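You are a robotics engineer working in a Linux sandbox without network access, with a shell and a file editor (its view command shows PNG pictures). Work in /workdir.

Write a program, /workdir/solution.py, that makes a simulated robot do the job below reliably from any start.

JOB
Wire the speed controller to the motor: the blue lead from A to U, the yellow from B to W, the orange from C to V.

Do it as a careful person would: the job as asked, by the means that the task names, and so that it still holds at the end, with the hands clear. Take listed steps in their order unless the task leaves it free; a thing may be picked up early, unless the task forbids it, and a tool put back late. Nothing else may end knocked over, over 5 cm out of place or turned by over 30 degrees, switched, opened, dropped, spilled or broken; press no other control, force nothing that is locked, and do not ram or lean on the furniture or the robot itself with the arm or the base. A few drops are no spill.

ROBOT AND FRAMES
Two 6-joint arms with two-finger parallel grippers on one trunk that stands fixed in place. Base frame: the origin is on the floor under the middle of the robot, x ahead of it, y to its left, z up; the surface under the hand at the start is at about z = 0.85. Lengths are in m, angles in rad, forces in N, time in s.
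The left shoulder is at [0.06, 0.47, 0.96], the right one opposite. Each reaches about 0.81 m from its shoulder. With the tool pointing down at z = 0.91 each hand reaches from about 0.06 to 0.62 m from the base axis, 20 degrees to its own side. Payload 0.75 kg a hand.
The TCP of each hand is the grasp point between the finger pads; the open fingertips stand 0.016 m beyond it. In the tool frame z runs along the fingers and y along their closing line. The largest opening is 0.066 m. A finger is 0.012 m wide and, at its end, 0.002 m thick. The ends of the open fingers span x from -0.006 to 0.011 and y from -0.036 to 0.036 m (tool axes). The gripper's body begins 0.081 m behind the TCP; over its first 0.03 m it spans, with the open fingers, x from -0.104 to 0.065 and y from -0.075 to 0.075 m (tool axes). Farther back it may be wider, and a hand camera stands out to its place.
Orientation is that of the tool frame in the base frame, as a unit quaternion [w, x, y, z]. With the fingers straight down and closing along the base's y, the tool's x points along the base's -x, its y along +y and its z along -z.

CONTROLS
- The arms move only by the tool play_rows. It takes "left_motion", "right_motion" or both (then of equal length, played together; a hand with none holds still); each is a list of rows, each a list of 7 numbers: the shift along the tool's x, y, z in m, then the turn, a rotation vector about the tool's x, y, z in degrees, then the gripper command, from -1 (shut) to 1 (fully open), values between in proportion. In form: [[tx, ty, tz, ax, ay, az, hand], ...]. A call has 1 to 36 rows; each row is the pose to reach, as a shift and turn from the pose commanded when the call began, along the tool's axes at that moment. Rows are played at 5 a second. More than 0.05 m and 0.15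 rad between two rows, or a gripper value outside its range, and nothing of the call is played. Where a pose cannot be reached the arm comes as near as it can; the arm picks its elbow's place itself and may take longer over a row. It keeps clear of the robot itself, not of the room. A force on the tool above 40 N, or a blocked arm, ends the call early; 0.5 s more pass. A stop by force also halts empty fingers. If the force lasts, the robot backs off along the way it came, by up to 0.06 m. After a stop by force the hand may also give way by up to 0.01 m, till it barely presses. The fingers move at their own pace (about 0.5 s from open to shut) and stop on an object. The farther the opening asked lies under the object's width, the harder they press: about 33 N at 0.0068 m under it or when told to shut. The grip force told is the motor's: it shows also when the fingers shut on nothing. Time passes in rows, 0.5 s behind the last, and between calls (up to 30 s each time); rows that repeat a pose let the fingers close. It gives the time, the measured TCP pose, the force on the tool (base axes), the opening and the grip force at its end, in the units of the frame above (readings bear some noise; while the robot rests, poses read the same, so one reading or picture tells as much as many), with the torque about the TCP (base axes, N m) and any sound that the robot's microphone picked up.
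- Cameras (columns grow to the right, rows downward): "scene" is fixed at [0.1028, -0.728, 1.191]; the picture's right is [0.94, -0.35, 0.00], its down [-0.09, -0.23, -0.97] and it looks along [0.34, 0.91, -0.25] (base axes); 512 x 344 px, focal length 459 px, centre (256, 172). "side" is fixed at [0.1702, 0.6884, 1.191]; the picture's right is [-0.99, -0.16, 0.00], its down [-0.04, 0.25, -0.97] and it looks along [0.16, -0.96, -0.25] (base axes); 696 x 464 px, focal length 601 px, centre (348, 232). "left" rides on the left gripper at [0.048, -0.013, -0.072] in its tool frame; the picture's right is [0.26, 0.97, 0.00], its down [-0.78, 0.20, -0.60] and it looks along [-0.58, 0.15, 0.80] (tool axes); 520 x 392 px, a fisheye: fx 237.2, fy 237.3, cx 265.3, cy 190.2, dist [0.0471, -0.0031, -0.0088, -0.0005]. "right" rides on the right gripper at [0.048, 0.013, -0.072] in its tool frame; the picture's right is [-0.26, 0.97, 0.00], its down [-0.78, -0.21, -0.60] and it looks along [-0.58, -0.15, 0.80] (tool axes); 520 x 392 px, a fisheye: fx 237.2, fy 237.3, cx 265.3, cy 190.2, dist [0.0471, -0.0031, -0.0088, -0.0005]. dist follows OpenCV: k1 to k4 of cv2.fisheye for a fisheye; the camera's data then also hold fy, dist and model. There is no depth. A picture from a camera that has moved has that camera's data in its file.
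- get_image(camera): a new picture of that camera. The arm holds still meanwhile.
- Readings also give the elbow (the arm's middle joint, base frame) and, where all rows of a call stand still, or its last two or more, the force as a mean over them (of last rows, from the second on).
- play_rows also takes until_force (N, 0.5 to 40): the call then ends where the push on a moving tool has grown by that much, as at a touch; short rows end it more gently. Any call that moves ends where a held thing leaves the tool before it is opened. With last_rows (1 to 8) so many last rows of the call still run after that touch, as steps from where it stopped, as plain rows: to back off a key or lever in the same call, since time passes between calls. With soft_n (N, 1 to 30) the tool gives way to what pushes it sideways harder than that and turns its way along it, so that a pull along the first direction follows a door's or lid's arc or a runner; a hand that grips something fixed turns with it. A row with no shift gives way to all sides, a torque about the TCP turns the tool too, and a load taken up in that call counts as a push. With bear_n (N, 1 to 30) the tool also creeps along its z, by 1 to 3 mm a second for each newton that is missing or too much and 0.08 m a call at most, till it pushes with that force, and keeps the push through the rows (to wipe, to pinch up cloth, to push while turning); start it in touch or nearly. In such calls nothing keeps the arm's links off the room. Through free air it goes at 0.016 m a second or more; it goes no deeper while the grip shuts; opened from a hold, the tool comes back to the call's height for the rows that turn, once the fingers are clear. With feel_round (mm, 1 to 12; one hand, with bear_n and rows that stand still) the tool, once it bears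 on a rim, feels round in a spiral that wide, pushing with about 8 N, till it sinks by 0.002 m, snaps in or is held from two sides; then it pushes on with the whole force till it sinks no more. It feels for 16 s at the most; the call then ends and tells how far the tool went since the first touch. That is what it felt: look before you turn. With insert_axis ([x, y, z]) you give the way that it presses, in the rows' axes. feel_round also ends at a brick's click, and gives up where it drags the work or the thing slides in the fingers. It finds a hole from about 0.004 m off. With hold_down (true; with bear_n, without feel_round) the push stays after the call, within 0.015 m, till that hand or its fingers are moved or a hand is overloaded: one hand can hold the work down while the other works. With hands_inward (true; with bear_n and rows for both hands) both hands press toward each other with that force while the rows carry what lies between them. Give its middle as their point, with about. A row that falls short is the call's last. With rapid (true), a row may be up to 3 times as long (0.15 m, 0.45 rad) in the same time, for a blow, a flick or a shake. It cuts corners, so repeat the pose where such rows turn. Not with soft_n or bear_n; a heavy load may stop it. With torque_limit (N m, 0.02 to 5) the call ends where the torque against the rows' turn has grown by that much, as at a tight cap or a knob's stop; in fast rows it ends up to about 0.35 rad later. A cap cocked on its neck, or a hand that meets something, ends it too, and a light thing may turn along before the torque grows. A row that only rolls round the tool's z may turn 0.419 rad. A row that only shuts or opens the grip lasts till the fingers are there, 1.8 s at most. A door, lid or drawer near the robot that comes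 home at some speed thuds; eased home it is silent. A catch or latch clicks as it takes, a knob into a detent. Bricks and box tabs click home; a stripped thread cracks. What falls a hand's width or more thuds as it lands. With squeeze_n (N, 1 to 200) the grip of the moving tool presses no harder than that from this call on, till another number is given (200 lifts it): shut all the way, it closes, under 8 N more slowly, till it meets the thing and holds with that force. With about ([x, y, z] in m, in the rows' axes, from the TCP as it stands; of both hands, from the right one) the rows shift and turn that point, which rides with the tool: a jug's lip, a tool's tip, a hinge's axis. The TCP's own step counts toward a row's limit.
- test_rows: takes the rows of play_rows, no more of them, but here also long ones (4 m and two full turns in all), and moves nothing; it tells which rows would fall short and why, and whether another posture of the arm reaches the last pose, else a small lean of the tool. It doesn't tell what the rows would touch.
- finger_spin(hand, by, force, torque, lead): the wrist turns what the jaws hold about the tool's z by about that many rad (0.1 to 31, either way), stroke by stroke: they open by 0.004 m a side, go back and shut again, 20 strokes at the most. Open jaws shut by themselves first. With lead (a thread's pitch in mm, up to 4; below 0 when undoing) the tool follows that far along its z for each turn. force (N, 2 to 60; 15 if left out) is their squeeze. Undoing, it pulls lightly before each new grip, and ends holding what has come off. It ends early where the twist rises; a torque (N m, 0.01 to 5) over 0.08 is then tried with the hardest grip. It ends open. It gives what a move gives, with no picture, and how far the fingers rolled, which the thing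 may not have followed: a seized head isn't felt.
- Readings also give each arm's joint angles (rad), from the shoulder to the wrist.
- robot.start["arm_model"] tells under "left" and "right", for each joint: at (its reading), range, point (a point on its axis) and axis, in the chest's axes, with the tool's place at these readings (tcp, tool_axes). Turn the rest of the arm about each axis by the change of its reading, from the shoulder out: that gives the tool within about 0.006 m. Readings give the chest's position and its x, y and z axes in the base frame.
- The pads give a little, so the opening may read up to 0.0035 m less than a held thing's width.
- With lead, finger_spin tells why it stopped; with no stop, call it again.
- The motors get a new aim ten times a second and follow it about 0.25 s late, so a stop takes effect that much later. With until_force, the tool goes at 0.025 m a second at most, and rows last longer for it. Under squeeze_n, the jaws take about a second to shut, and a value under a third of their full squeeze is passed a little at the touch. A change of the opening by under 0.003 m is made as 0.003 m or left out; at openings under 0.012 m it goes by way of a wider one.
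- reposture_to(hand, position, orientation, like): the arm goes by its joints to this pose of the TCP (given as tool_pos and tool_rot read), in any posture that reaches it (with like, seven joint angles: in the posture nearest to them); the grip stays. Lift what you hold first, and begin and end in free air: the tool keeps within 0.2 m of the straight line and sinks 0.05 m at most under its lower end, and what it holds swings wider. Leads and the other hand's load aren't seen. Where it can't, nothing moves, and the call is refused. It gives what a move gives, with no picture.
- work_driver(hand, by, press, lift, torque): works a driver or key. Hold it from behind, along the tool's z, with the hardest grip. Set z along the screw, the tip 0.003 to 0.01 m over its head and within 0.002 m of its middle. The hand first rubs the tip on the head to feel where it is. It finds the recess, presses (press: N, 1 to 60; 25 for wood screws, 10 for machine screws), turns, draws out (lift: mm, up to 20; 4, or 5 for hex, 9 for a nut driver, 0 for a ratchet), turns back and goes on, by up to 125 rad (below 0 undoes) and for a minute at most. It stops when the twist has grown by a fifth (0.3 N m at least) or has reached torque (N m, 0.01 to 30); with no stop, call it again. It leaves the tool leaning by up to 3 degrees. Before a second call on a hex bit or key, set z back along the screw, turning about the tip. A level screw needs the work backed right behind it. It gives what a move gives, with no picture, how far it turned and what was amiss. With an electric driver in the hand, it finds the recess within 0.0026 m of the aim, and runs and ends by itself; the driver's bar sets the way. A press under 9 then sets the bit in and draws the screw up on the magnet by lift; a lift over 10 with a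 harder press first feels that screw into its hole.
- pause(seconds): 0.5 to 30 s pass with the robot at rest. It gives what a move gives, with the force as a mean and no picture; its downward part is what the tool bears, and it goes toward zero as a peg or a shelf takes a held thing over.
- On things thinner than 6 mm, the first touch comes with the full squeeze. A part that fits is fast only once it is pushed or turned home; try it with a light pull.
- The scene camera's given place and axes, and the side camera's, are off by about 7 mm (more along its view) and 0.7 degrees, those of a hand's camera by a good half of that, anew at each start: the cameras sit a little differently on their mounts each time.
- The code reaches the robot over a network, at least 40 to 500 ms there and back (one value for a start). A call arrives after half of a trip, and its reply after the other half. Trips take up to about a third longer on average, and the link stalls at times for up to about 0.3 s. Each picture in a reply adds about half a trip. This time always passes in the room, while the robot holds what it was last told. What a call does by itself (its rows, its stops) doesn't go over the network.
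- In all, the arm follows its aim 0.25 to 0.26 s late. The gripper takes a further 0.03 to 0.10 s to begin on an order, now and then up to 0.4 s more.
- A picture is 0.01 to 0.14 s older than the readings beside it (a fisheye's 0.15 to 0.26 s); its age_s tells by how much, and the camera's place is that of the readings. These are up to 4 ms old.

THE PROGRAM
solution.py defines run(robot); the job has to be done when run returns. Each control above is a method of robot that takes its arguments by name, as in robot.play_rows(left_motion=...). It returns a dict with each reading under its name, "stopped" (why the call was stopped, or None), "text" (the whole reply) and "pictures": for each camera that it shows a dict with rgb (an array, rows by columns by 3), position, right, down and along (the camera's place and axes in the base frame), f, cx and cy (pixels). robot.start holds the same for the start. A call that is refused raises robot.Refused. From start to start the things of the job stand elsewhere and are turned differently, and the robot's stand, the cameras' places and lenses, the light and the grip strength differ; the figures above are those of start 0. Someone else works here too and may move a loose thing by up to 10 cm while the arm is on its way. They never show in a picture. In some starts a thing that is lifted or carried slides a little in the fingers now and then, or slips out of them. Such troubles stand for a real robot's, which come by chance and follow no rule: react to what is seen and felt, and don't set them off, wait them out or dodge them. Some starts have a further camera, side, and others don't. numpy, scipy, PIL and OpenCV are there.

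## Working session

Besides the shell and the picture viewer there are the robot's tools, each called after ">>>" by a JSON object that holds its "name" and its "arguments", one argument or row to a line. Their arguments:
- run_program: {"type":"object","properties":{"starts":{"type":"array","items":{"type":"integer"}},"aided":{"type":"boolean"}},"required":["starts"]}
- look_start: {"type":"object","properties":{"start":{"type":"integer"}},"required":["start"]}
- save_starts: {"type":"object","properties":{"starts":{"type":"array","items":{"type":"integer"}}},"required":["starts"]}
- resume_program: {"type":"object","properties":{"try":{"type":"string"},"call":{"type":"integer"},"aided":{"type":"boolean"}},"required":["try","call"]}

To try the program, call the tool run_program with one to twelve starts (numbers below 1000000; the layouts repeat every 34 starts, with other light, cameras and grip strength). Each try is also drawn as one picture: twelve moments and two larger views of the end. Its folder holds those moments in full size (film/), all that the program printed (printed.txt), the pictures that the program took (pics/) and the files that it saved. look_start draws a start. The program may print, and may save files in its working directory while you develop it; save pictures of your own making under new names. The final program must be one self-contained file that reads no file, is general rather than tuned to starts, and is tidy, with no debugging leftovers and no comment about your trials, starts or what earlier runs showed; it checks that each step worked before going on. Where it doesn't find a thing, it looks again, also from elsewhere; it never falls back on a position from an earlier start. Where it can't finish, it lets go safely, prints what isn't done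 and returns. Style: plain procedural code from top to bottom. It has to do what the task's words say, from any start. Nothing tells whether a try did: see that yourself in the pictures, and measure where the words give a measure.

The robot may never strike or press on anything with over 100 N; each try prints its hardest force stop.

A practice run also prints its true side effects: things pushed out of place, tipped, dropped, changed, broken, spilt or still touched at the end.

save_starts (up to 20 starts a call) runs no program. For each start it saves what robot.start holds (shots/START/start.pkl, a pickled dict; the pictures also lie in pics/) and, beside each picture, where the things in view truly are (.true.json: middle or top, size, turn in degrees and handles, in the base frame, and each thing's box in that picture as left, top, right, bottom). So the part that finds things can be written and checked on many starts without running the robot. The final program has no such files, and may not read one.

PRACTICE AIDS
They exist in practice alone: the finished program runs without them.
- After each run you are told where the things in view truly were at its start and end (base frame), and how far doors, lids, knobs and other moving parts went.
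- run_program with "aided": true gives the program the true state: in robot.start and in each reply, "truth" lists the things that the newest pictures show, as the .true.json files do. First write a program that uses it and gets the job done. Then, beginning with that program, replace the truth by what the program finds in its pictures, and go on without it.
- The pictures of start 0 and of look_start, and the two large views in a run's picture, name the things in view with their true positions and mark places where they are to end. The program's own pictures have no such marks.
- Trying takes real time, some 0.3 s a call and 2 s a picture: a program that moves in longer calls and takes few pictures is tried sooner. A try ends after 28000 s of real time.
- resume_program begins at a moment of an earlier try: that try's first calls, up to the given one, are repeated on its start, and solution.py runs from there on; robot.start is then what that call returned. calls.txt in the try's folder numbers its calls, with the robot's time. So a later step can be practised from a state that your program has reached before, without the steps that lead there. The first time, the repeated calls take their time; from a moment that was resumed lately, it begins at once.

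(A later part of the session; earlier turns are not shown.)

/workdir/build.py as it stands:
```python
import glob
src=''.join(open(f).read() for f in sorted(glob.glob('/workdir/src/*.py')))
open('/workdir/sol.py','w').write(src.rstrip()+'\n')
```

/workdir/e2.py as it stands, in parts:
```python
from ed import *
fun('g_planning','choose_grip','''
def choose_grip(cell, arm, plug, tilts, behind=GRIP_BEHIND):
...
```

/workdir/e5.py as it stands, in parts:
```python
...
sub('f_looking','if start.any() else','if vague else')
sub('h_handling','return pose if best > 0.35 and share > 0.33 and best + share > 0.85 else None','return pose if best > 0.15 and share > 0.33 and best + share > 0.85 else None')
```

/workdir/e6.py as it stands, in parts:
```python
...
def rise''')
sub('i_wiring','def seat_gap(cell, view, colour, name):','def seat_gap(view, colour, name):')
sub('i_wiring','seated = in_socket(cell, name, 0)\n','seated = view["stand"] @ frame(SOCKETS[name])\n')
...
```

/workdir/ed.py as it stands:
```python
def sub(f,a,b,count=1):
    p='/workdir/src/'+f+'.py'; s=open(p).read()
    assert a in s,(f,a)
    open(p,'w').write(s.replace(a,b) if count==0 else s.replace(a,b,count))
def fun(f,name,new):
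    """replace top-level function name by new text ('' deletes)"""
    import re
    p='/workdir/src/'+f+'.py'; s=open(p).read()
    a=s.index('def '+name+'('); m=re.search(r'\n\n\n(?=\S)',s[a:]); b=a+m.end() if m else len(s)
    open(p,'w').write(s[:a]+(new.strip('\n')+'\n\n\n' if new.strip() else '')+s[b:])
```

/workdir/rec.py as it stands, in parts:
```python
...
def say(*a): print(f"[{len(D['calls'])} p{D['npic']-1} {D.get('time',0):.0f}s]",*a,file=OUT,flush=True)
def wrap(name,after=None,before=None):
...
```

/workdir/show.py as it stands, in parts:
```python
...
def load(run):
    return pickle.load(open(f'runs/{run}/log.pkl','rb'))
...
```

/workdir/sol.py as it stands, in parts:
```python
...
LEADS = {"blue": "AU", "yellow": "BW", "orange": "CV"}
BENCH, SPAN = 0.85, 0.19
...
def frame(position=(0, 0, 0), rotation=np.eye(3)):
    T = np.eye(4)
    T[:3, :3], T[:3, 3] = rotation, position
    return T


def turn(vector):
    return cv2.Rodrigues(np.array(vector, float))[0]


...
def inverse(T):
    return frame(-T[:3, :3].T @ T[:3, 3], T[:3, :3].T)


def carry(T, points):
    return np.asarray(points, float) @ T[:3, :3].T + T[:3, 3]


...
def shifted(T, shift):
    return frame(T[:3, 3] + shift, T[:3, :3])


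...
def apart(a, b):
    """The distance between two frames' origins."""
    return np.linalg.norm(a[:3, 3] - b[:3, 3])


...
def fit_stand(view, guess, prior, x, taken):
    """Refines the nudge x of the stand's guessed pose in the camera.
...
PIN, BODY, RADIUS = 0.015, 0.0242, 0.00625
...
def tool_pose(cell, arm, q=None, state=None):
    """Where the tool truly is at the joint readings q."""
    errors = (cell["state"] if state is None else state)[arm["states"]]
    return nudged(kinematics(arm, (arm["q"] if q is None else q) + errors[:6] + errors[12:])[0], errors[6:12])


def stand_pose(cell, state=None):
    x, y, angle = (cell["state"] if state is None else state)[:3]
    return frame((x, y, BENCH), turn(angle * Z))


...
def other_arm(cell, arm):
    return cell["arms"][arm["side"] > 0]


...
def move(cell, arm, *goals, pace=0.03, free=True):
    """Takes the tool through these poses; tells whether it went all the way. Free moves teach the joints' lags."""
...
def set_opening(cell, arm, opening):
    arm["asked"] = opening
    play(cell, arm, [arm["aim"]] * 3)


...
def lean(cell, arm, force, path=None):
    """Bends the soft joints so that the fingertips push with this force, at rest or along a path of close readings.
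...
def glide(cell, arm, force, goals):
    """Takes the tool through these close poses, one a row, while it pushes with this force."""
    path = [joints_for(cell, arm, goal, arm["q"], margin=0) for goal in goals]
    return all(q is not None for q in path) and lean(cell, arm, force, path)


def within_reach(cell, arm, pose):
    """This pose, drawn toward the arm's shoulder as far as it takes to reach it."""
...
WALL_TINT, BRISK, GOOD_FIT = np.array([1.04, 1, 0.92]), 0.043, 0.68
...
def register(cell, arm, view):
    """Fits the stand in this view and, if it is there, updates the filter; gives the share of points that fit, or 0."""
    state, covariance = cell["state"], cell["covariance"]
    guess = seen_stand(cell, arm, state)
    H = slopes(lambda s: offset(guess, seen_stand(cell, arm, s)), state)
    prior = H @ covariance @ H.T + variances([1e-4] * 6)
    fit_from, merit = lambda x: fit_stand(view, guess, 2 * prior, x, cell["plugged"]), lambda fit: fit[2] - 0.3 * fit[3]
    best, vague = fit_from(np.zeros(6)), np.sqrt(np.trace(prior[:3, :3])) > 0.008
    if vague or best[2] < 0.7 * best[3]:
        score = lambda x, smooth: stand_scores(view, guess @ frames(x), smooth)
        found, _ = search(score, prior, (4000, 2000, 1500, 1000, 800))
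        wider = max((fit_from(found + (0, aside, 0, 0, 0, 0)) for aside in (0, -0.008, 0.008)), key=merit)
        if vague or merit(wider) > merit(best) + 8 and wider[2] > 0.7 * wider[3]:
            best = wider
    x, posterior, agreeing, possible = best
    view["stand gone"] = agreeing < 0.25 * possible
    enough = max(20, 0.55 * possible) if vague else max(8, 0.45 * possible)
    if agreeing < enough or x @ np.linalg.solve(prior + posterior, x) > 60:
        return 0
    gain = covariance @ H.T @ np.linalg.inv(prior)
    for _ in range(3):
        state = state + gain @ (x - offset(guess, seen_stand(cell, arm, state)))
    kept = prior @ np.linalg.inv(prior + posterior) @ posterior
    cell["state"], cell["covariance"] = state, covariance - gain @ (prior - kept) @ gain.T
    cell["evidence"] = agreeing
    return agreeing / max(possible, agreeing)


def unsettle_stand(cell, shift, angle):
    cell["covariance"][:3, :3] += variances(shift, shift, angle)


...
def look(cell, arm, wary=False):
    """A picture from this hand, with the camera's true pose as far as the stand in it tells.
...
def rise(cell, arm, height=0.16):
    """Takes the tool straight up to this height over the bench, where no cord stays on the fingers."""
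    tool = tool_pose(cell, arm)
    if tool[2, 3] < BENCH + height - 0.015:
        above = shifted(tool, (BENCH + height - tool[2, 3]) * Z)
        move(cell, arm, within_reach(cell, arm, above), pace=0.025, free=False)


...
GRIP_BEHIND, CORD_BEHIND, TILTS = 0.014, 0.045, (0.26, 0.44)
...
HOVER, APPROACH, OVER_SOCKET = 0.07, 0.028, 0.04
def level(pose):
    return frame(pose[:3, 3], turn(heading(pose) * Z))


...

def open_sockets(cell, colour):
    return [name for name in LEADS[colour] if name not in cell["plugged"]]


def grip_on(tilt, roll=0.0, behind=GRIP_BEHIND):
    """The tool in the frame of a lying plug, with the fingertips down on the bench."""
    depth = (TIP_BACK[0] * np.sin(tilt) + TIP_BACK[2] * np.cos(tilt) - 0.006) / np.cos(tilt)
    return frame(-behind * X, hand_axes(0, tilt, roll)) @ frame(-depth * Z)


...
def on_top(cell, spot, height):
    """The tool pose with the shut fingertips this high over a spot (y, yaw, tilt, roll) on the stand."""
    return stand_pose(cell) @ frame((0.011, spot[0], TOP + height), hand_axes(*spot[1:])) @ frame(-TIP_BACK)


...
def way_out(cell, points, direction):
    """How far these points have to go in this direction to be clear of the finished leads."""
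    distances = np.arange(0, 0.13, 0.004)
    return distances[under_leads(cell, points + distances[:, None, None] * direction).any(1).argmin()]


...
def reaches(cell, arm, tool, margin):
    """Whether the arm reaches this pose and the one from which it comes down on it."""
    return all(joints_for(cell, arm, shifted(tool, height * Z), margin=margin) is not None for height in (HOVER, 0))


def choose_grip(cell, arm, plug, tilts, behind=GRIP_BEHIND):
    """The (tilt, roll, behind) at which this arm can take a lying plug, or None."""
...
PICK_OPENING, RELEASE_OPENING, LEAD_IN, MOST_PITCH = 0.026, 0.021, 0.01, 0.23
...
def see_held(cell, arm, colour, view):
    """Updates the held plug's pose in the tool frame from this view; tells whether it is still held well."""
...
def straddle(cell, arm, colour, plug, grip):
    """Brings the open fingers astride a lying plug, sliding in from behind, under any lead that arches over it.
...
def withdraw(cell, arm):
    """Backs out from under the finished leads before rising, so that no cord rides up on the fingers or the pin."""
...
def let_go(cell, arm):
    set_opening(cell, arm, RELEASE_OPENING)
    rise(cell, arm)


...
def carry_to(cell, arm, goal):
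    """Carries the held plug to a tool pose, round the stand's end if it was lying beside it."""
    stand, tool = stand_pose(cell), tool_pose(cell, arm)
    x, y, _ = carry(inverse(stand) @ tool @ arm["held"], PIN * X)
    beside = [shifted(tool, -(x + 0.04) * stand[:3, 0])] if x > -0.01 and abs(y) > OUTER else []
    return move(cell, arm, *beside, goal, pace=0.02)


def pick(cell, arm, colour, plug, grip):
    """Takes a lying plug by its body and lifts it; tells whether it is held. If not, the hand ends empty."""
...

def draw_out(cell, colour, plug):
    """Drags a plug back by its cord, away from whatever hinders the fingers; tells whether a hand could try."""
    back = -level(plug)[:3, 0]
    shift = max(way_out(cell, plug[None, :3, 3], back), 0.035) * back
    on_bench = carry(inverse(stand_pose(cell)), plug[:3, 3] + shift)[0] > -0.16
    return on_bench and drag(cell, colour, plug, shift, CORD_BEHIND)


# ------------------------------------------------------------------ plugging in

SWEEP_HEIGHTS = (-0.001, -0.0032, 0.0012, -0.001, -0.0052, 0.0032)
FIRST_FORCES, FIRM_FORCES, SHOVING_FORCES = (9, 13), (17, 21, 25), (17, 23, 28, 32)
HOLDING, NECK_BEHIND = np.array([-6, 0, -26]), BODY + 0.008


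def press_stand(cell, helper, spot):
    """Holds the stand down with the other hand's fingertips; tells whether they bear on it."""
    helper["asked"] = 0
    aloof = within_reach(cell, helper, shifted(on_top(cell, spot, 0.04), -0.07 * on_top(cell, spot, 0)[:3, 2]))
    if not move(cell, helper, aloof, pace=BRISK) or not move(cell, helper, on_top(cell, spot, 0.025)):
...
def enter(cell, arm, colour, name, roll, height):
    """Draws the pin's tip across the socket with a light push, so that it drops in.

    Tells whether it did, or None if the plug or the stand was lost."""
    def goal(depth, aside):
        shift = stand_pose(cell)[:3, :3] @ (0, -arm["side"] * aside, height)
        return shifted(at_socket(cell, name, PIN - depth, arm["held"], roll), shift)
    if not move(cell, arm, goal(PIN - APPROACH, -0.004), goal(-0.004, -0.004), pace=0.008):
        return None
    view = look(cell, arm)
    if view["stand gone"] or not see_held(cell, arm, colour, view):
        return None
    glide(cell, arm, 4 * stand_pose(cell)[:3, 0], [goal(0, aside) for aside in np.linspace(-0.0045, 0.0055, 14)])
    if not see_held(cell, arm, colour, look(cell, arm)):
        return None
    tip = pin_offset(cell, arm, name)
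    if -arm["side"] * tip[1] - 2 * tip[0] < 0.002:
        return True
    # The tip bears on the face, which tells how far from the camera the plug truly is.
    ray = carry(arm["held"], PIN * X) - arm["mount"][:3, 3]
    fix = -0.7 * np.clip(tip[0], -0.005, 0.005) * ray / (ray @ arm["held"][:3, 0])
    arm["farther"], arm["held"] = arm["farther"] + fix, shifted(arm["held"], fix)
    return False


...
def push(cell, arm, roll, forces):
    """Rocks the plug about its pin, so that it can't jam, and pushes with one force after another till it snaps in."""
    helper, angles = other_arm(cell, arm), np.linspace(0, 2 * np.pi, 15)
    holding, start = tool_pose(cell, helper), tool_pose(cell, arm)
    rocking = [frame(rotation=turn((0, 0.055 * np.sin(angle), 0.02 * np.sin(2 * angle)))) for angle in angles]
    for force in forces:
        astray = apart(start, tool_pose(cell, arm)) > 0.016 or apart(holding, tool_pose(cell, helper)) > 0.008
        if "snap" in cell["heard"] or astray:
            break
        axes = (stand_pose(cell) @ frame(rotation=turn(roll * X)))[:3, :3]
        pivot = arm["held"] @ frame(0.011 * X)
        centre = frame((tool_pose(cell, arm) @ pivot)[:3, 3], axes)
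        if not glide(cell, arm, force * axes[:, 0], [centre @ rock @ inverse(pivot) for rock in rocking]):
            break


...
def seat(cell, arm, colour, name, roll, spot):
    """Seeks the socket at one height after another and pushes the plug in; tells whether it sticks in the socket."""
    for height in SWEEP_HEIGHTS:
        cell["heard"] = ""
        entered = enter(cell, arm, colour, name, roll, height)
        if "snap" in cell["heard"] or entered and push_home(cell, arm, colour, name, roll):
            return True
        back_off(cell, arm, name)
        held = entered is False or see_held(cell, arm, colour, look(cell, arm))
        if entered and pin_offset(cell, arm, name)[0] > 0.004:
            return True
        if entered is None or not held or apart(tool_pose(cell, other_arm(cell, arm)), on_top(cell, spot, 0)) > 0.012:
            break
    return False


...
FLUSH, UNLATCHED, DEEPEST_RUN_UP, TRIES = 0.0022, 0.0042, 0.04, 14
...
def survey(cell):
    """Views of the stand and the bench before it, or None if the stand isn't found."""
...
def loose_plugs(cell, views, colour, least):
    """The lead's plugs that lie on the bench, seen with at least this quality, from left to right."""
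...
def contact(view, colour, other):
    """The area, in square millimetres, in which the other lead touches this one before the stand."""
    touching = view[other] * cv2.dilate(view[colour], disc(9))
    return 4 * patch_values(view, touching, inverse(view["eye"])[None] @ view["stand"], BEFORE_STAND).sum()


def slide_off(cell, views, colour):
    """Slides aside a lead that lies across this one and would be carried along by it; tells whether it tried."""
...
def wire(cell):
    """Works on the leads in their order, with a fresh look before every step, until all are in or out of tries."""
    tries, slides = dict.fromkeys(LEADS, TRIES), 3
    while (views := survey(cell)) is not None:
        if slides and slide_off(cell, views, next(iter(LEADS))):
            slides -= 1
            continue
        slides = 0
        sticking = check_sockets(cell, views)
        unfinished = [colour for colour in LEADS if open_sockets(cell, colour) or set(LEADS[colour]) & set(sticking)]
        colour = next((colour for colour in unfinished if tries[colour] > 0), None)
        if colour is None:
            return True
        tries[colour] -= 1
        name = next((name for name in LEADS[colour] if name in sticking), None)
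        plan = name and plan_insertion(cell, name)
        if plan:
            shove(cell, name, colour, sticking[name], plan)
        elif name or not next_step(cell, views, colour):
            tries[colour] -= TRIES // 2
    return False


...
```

View /workdir/v/a.png

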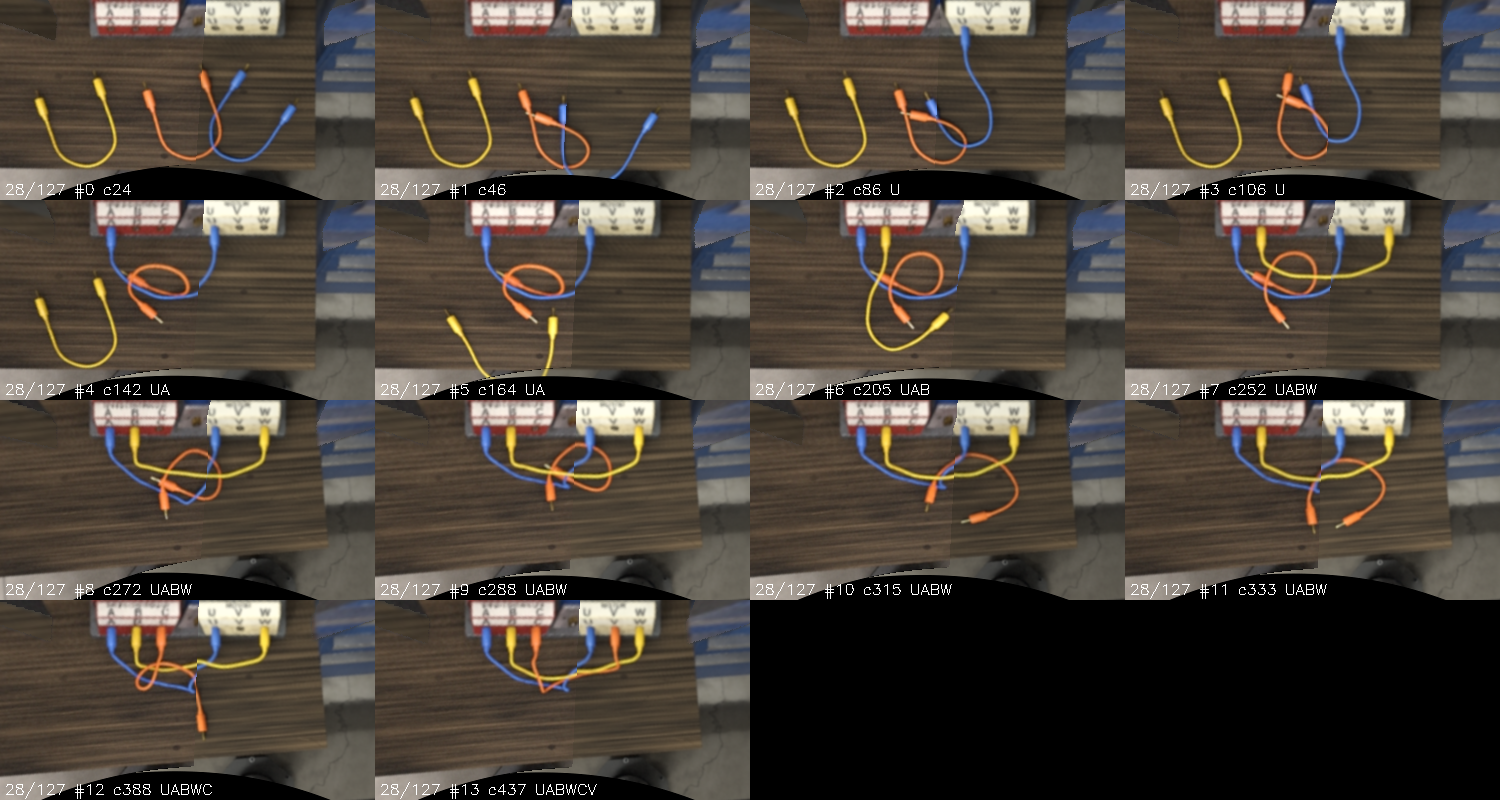

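```bash
cd /workdir && cat rec.py; cat ed.py; head -c 1500 runs/029_start161/calls.txt
```

```text
"""dev harness: records calls, looks and notes"""
import pickle,time,traceback,sys,numpy as np
import sol
np.set_printoptions(linewidth=220,precision=1,suppress=True)
D=dict(calls=[],looks=[],notes=[],npic=0,cells=[])
LIMIT=1400
OUT=open('trace.txt','w')
class Rec:
    def __init__(s,robot): s.r=robot; s.start=robot.start; s.Refused=robot.Refused; D['start']={k:v for k,v in robot.start.items()}
    def __getattr__(s,n):
        f=getattr(s.r,n)
        def g(**k):
            if D.get('time',0)>LIMIT: raise TimeoutError()
            r=f(**k); keep={a:b for a,b in r.items() if a!='pictures'}
            if n=='get_image': D['npic']+=1; D['truth']=r.get('truth')
            elif 'time' in r: D['time']=r['time']
            D['calls'].append((n,k,keep))
            if 'feel_round' in k: say('      feel',k['bear_n'],[v for a,v in r.items() if 'first touch' in a],[v for a,v in r.items() if 'mean force' in a],r.get('heard'),(r.get('stopped') or 'NOT STOPPED')[28:90])
            elif r.get('stopped') or r.get('heard') not in (None,'snap') or 'out of reach' in r.get('text',''): say('   !!',n,r.get('stopped'),r.get('heard'),[l for l in r['text'].split('\n') if 'reach' in l or 'short' in l][:2])
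            return r
        return g
def say(*a): print(f"[{len(D['calls'])} p{D['npic']-1} {D.get('time',0):.0f}s]",*a,file=OUT,flush=True)
def wrap(name,after=None,before=None):
    if not hasattr(sol,name): return
    f=getattr(sol,name)
    def g(*a,**k):
        if before: before(*a,**k)
        r=f(*a,**k)
        if after: after(r,*a,**k)
        return r
    setattr(sol,name,g)
C={}
def rel(p):
    if p is None: return None
    T=sol.inverse(sol.stand_pose(C['cell']))@p
    return f"({T[0,3]*1000:.0f},{T[1,3]*1000:.0f},{T[2,3]*1000:.0f} {np.degrees(sol.heading(T)):.0f}d)"
def on_look(v,cell,arm,*a,**k):
    if 'st' in C and np.abs(C['st']-cell['state'][:3]).max()>0.012 and np.abs(C['st']-cell['state'][:3])[:2].max()>0.008 and D['cells']: say('      STAND JUMP',(cell['state'][:3]-C['st'])*1000)
    C['st']=cell['state'][:3].copy()
    C['cell']=cell
    D['looks'].append(dict(pic=D['npic']-1,call=len(D['calls']),hand=arm['hand'],eye=v['eye'].copy(),stand=sol.stand_pose(cell),reg=v['fit'],share=v.get('share'),possible=v.get('possible'),surprise=v.get('surprise'),slid=v.get('slid'),
        mount=arm['mount'].copy(),gains=arm['gains'].copy(),opening=arm['opening'],q=arm['q'].copy(),state=cell['state'].copy(),cov=cell['covariance'].copy(),truth=D.get('truth'),plugged=dict(cell['plugged']),fits=[],by=sys._getframe(2).f_code.co_name))
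    v['index']=len(D['looks'])-1
def on_fit_stand(r,v,*a): v['share'],v['possible'],v['surprise']=r[2]/max(r[3],1),r[3],0
wrap('fit_stand',on_fit_stand)
def on_register(r,cell,arm,v):
    if not r and v['possible']>25 and sys._getframe(2).f_code.co_name=='look': say('      unreg',arm['hand'][0],'%.2f/%d s%d'%(v['share'],v['possible'],v['surprise']))
def on_fit(r,v,colour,*a,**k):
    C['share']=r[1] if a[1] is not sol.TIPPED else C['share']
    if 'index' in v: D['looks'][v['index']]['fits'].append((colour,r[0],r[1]))
def on_slide(r,v,colour,*a,**k):
    C['share']=r[1]
    if 'index' in v:
        f=D['looks'][v['index']]['fits']
        if r[1]>f[0][2]+0.1: say('      slid %.2f>%.2f %.0fmm'%(f[0][2],r[1],1000*sol.offset(f[0][1],r[0])[0]))
        f[:]=[(colour,r[0],r[1])]
def on_play(r,cell,arm,aims):
    C['cell']=cell
    D['notes'].append(dict(call=len(D['calls']),hand=arm['hand'],q=arm['q'].copy(),aim=arm['aim'].copy(),lags=arm['lags'].copy(),tool=sol.tool_pose(cell,arm),stopped=r))
def keep_cell(cell,views,colour):
    import copy
    D['cells'].append((len(D['calls']),colour,[v.get('index') for v in views],copy.deepcopy({k:v for k,v in cell.items() if k!='robot'})))
def pre_check(cell,views):
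    C['before']=set(cell['plugged']); keep_cell(cell,views,'')
def on_check(r,cell,views):
    say('SURVEY',''.join(cell['plugged']),'stand',cell['state'][:3]*1000,*(['CHANGED',C['before']^set(cell['plugged'])] if C['before']!=set(cell['plugged']) else []),*([r] if r else []))
def fmt(g): return None if g is None else tuple(round(float(v),2) if np.isscalar(v) else fmt(v) for v in g)
wrap('look',on_look); wrap('fit_plug',on_fit); wrap('slide_plug',on_slide); wrap('play',on_play); wrap('register',on_register)
wrap('next_step',lambda r,*a: r or say('NOTHING TO TRY'))
wrap('check_sockets',on_check,pre_check)
wrap('calibrate_camera',lambda r,c,a: say('camera',a['hand'],a['gains']*100))
wrap('find_stand',lambda r,c: say('find_stand',r,c['state'][:3]*1000))
wrap('find_plugs',lambda r,c,v,col: say('  ',col,*map(rel,r),*(['EXTRA VIEWS',len(v)] if len(v)>2 else [])))
wrap('is_free',lambda r,v,col,p: r or say('  covered',rel(p)))
wrap('plan_insertion',lambda r,c,n: r or say('  no plan',n))
wrap('pick',lambda r,c,a,col,p,g: r or say('    PICK FAILED'),lambda c,a,col,p,g: say('  pick',a['hand'][0],rel(p),fmt(g[:2]),'run-up %d'%(1000*sol.run_up(c,p))))
wrap('refind_plug',lambda r,v,col,g,s: r is not None or say('      refind failed',s,round(float(C['share']),2)))
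wrap('see_held',lambda r,c,a,col,v: (r and abs(sol.offset(a['taken'],a['held'])[4])<0.12) or say('      pitched' if r else '      not held',round(float(C['share']),2),a['opening'],'pitch %.2f'%-sol.offset(a['taken'],a['held'])[4]))
wrap('set_down',None,lambda c,a,p: say('  set down',rel(p@a['held'])))
wrap('insert',lambda r,c,a,col,n,*x: say('    seated' if n in c['plugged'] else '    NOT SEATED'),lambda c,a,col,n,roll,spot: say('  insert',n,round(roll,2),fmt(spot)))
wrap('press_stand',lambda r,c,a,s: say('      press',r,a['load'][:3],sol.carry(sol.inverse(sol.stand_pose(c))@sol.tool_pose(c,a),sol.TIP_BACK)*1000))
def true_tip(c,a,n):
    L=D['looks'][-1]
    if not L['truth'] or not L['fits']: return ''
    col=L['fits'][-1][0]; st=truth('motor test stand'); t=truth(col+' plug',(sol.tool_pose(c,a)@a['held'])[:3,3])
    if not st or not t: return ''
    S=sol.frame(np.array(st['centre'])*[1,1,0]+[0,0,0.85],sol.turn(np.radians(st['yaw']+90)*sol.Z))@sol.frame(-0.032*sol.X)
    ax=sol.turn(np.radians(t['yaw']+90)*sol.Z)@sol.turn(-np.radians(t['tilt']-90)*sol.Y)@sol.X
    return (sol.carry(sol.inverse(S),np.array(t['centre'])+0.0243*ax)-sol.SOCKETS[n])*1000
wrap('pin_offset',lambda r,c,a,n: sys._getframe(2).f_code.co_name=='enter' and say('      tip',r*1000,true_tip(c,a,n),'sh %.2f'%C['share'],D['looks'][-1]['possible'],a['load'][:3]))
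def on_push(r,c,a,*x):
    k=C['k0']; N=[n for n in D['notes'] if n['call']>k]; t0=C['t0']; S=sol.stand_pose(c)[:3,:3]
    say('      push','snap' in c['heard'],*[f"{((n['tool'][:3,3]-t0)@S*1000)[0]:.1f}F{'%d,%d,%d'%tuple(np.round(np.array(D['calls'][n['call']-1][2][a['hand']+'_force'])@S))}" for n in N],'helper',(sol.tool_pose(c,sol.other_arm(c,a))[:3,3]-C['h0'])@S*1000)
def pre_push(c,a,*x): C['h0']=sol.tool_pose(c,sol.other_arm(c,a))[:3,3]; C['k0']=len(D['calls']); C['t0']=sol.tool_pose(c,a)[:3,3]
wrap('push',on_push,pre_push)
wrap('push_home',lambda r,*a: r or say('      NOT INSIDE'))
wrap('seat_gap',lambda r,v,col,n: (v['eye'][2,3]<1.1 or np.isnan(r)) and say('      gap',n,round(r*1000,1),'close' if v['eye'][2,3]<1.1 else ''))
wrap('move',lambda r,c,a,*g,**k: r or say('      move failed',a['hand'],rel(g[-1]),sys._getframe(2).f_code.co_name))
wrap('draw_out',lambda r,*a: say('  drawn',r),lambda c,col,p: say('  DRAW OUT',rel(p)))
wrap('shove',None,lambda c,n,*a: say('  SHOVE',n))
wrap('set_opening',lambda r,c,a,o: o==0 and not 0.0095<a['opening']<0.012 and say('      shut on',a['opening']))
def truth(name,near=None):
    t=[t for t in D.get('truth') or [] if t['name']==name]
    if not t: return None
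    return min(t,key=lambda t:0 if near is None else np.linalg.norm(np.array(t['centre'])-near))
def main(robot,f):
    t=time.time(); c=time.process_time()
    try: f(Rec(robot))
    except Exception: traceback.print_exc(file=OUT); print('CRASH')
    say('real',round(time.time()-t),'cpu',round(time.process_time()-c))
    pickle.dump(D,open('log.pkl','wb')); OUT.close()
def on_part(r,c,a,side):
    N=D['notes'][-5:]; say('      PARTED',side,*['%.1f/%.1f/F%d'%(1000*(sol.carry(n['tool'],sol.finger_points(sol.TIP_BACK,side,0.026))[2]-sol.BENCH),1000*sol.offset(N[0]['tool'],n['tool'])[1],D['calls'][n['call']-1][2][a['hand']+'_force'][2]) for n in N])
wrap('part',on_part)
wrap('slide_off',lambda r,c,v,col: r and say('  SLID OFF'))
wrap('drag',None,lambda c,col,p,s,b: b==sol.GRIP_BEHIND and say('  DRAG',col,rel(p),s*1000))
def sub(f,a,b,count=1):
    p='/workdir/src/'+f+'.py'; s=open(p).read()
    assert a in s,(f,a)
    open(p,'w').write(s.replace(a,b) if count==0 else s.replace(a,b,count))
def fun(f,name,new):
    """replace top-level function name by new text ('' deletes)"""
    import re
    p='/workdir/src/'+f+'.py'; s=open(p).read()
    a=s.index('def '+name+'('); m=re.search(r'\n\n\n(?=\S)',s[a:]); b=a+m.end() if m else len(s)
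    open(p,'w').write(s[:a]+(new.strip('\n')+'\n\n\n' if new.strip() else '')+s[b:])
1 2.2 s reposture_to
2 3.9 s play_rows
3 4.2 s get_image
4 6.1 s play_rows
5 6.4 s get_image
6 8.9 s reposture_to
7 10.7 s play_rows
8 10.9 s get_image
9 12.9 s play_rows
10 13.1 s get_image
11 17.2 s play_rows
12 20.6 s play_rows
13 20.8 s get_image
14 25.0 s play_rows
15 25.2 s get_image
16 27.5 s play_rows
17 30.5 s play_rows
18 34.3 s play_rows
19 34.5 s get_image
20 36.9 s play_rows
21 39.4 s play_rows
22 39.7 s get_image
23 42.9 s play_rows
24 43.1 s get_image
25 48.9 s play_rows
26 51.8 s play_rows
27 52.1 s get_image
28 54.0 s play_rows
29 54.2 s get_image
30 56.6 s play_rows
31 56.8 s get_image
32 58.5 s play_rows
33 60.7 s play_rows
34 60.9 s get_image
35 62.8 s play_rows
36 65.6 s play_rows
37 68.0 s play_rows
38 70.4 s play_rows
39 72.2 s play_rows
40 74.6 s play_rows
41 74.8 s get_image
42 78.8 s play_rows
43 79.0 s get_image
44 84.7 s play_rows
45 87.3 s play_rows
46 87.6 s get_image
47 89.5 s play_rows
48 89.8 s get_image
49 92.5 s play_rows
50 92.7 s get_image
51 94.5 s play_rows
52 96.6 s play_rows
53 96.9 s get_image
54 98.8 s play_rows
55 101.0 s play_rows
56 102.9 s play_rows
57 105.3 s play_rows
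58 107.1 s play_rows
59 109.2 s play_rows
60 109.5 s get_image
61 113.4 s play_rows
62 113.6 s get_image
63 119.3 s play_rows
64 122.4 s play_rows
65 122.7 s get_image
66 124.6 s play_rows
67 124.8 s get_image
68 127.4 s play_rows
69 127.6 s get_image
70 129.3 s play_rows
71 131.5 s play_rows
72 131.8 s get_image
73 133.7 s play_rows
74 136.2 s play_rows
75 138.2 
```

```bash
cd /workdir && cat > /tmp/hl.py <<'EOF'
import pickle,glob,numpy as np,re
out=[]
for d in sorted(glob.glob('runs/02[6-9]_*')):
    D=pickle.load(open(d+'/log.pkl','rb'))
    L=open(d+'/trace.txt').read().split('\n')
    a=None
    for l in L:
        m=re.match(r'\[(\d+) ',l)
        if not m: continue
        k=int(m.group(1))
        if '  insert ' in l: name=l.split('insert ')[1][0]
        if 'press True' in l: a=k; b=k
        if a and (' tip ' in l or ' push ' in l): b=k
        if a and ('seated' in l or 'SEATED' in l):
            h='left' if name in 'UVW' else 'right'
            F=[c[2][h+'_force'][2] for c in D['calls'][a-1:b] if h+'_force' in c[2]]
            out.append((min(F),d[5:],name,np.round(F).astype(int).tolist())); a=None
out.sort()
print(len(out))
for o in out[:8]: print(o)
print(np.percentile([o[0] for o in out],[1,5,50]))
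EOF
python3 /tmp/hl.py; grep -n "fit_from, merit" src/f_looking.py | awk '{print length($0)}'
```

```text
193
(-2.4, '029_start161', 'A', [25, 24, -2, -1, -2, -1, -1])
(15.2, '026_start59', 'W', [24, 24, 24, 25, 24, 25, 26, 15])
(17.8, '028_start127', 'C', [18, 18, 18, 20, 19, 19, 19, 19, 20, 19, 20, 20, 20, 19, 20, 20, 20, 19])
(17.8, '029_start161', 'B', [18, 18, 20, 21, 21, 21, 21])
(18.9, '028_start127', 'V', [22, 20, 20, 20, 19, 20, 19, 20, 21, 22])
(19.1, '029_start40', 'W', [19, 21, 22, 22, 22, 22, 24])
(20.4, '029_start161', 'W', [20, 20, 21, 22, 22, 23])
(20.7, '029_start161', 'C', [21, 23, 22, 21, 22, 22, 22])
[17.592 21.26  25.4  ]
123
```

```bash
cd /workdir && cp -r src src_v14pre && cat > /tmp/e.py <<'EOF'
from ed import *
sub('f_looking','''    fit_from, merit = lambda x: fit_stand(view, guess, 2 * prior, x, cell["plugged"]), lambda fit: fit[2] - 0.3 * fit[3]
''','''    fit_from = lambda x: fit_stand(view, guess, 2 * prior, x, cell["plugged"])
    merit = lambda fit: fit[2] - 0.3 * fit[3]
''')
fun('h_handling','drag','')
fun('h_handling','draw_out','''
def draw_out(cell, colour, plug):
    """Drags a plug back by its cord, away from whatever hinders the fingers; tells whether a hand could try."""
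    back = -level(plug)[:3, 0]
    shift = max(way_out(cell, plug[None, :3, 3], back), 0.035) * back
    if carry(inverse(stand_pose(cell)), plug[:3, 3] + shift)[0] < -0.16:
        return False
    for arm in nearest_first(cell, plug):
        grip = choose_grip(cell, arm, plug, TILTS, CORD_BEHIND)
        if grip:
            if straddle(cell, arm, colour, plug, grip) is not None:
                set_opening(cell, arm, 0)
                move(cell, arm, shifted(tool_pose(cell, arm), shift + 0.003 * Z), pace=0.012, free=False)
                set_opening(cell, arm, PICK_OPENING)
            withdraw(cell, arm)
            cell["misses"] = 0
            return True
    return False
''')
sub('g_planning','''def open_sockets(''','''def nearest_first(cell, plug):
    return sorted(cell["arms"], key=lambda arm: -arm["side"] * plug[1, 3])


def open_sockets(''')
fun('h_handling','set_down','''
def set_down(cell, arm, place, height=HOVER):
    """Carries what the fingers hold over the leads to this tool pose, round the stand's end if need be, and lets go."""
    rise(cell, arm, place[2, 3] + height - BENCH)
    carry_to(cell, arm, shifted(place, height * Z))
    move(cell, arm, shifted(place, -0.001 * Z), pace=0.012, free=False)
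    let_go(cell, arm)
''')
fun('h_handling','press_stand','''
def holds_stand(cell, helper, spot):
    return helper["load"][2] > LEAST_HOLD and apart(tool_pose(cell, helper), on_top(cell, spot, 0)) < 0.012


def press_stand(cell, helper, spot):
    """Holds the stand down with the other hand's fingertips; tells whether they bear on it."""
    helper["asked"] = 0
    aloof = within_reach(cell, helper, shifted(on_top(cell, spot, 0.04), -0.07 * on_top(cell, spot, 0)[:3, 2]))
    if not move(cell, helper, aloof, pace=BRISK) or not move(cell, helper, on_top(cell, spot, 0.025)):
        return False
    look(cell, helper)
    move(cell, helper, on_top(cell, spot, 0.012), on_top(cell, spot, -0.003), pace=0.01, free=False)
    lean(cell, helper, stand_pose(cell)[:3, :3] @ HOLDING)
    unsettle_stand(cell, 0.0005, 0.004)
    return holds_stand(cell, helper, spot)
''')
sub('h_handling','HOLDING, NECK_BEHIND = np.array([-6, 0, -26]), BODY + 0.008','HOLDING, LEAST_HOLD, NECK_BEHIND = np.array([-6, 0, -26]), 12, BODY + 0.008')
sub('h_handling','''    glide(cell, arm, 4 * stand_pose(cell)[:3, 0], [goal(0, aside) for aside in np.linspace(-0.0045, 0.0055, 14)])
    if not see_held(cell, arm, colour, look(cell, arm)):
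''','''    sweep = [goal(0, aside) for aside in np.linspace(-0.0045, 0.0055, 14)]
    if not glide(cell, arm, 4 * stand_pose(cell)[:3, 0], sweep) or not see_held(cell, arm, colour, look(cell, arm)):
''')
sub('h_handling','''        if "snap" in cell["heard"] or astray:''','''        if "snap" in cell["heard"] or astray or helper["load"][2] < LEAST_HOLD:''')
sub('h_handling','''        if entered is None or not held or apart(tool_pose(cell, other_arm(cell, arm)), on_top(cell, spot, 0)) > 0.012:''',
 '''        if entered is None or not held or not holds_stand(cell, other_arm(cell, arm), spot):''')
fun('i_wiring','slide_off','''
def lift_aside(cell, colour, plug, side):
    """Lifts a plug till its cord hangs free and lays it farther to the left (1) or right (-1); tells if it tried."""
    x, y, _ = carry(inverse(stand_pose(cell)), plug[:3, 3])
    place = stand_pose(cell) @ frame((x, y + 0.05 * side, RADIUS), turn(-0.15 * side * Z))
    for arm in nearest_first(cell, place):
        grip = choose_grip(cell, arm, plug, TILTS)
        if grip and reaches(cell, arm, place @ grip_on(*grip), 0.7):
            if pick(cell, arm, colour, plug, grip):
                set_down(cell, arm, place @ grip_on(*grip), 0.11)
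            return True
    return False


def uncover(cell, views, colour):
    """Lays aside a lead that lies across this one and would be carried along by it; tells whether it tried."""
    for other in LEADS:
        if other != colour and sum(contact(view, colour, other) for view in views) > 160:
            ours, theirs = (loose_plugs(cell, views, lead, 0.4) for lead in (colour, other))
            if ours and len(theirs) == 2:
                side = 1 if stand_pose(cell)[:3, 1] @ (np.mean(theirs, 0) - np.mean(ours, 0))[:3, 3] > 0 else -1
                far, near = theirs[::side]
                return lift_aside(cell, other, near if apart(near, far) > 0.08 else far, side)
    return False
''')
sub('i_wiring','''    tries, slides = dict.fromkeys(LEADS, TRIES), 3
    while (views := survey(cell)) is not None:
        if slides and slide_off(cell, views, next(iter(LEADS))):
            slides -= 1
            continue
        slides = 0
''','''    tries, lifts = dict.fromkeys(LEADS, TRIES), 3
    while (views := survey(cell)) is not None:
        if lifts and uncover(cell, views, next(iter(LEADS))):
            lifts -= 1
            continue
        lifts = 0
''')
EOF
PYTHONPATH=. python3 /tmp/e.py && python3 build.py && awk 'length>120{print FILENAME": "FNR}' sol.py; python3 -c "import sol"; cat >> rec.py <<'EOF'
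wrap('uncover',lambda r,c,v,col: say('  UNCOVERED' if r else '  contact',[round(float(sum(sol.contact(w,col,o) for w in v))) for o in ('yellow','orange')]))
EOF
cat solution.py; python3 -c "
for n in (263,297,331,38+34*7,46+34*7,54+34*7,42+34*9,56+34*9): print(n,n%34)"
```

```text
import sys
sys.path.insert(0,'/workdir')
import rec, sol
def run(robot): rec.main(robot,sol.run)
263 25
297 25
331 25
276 4
284 12
292 20
348 8
362 22
```

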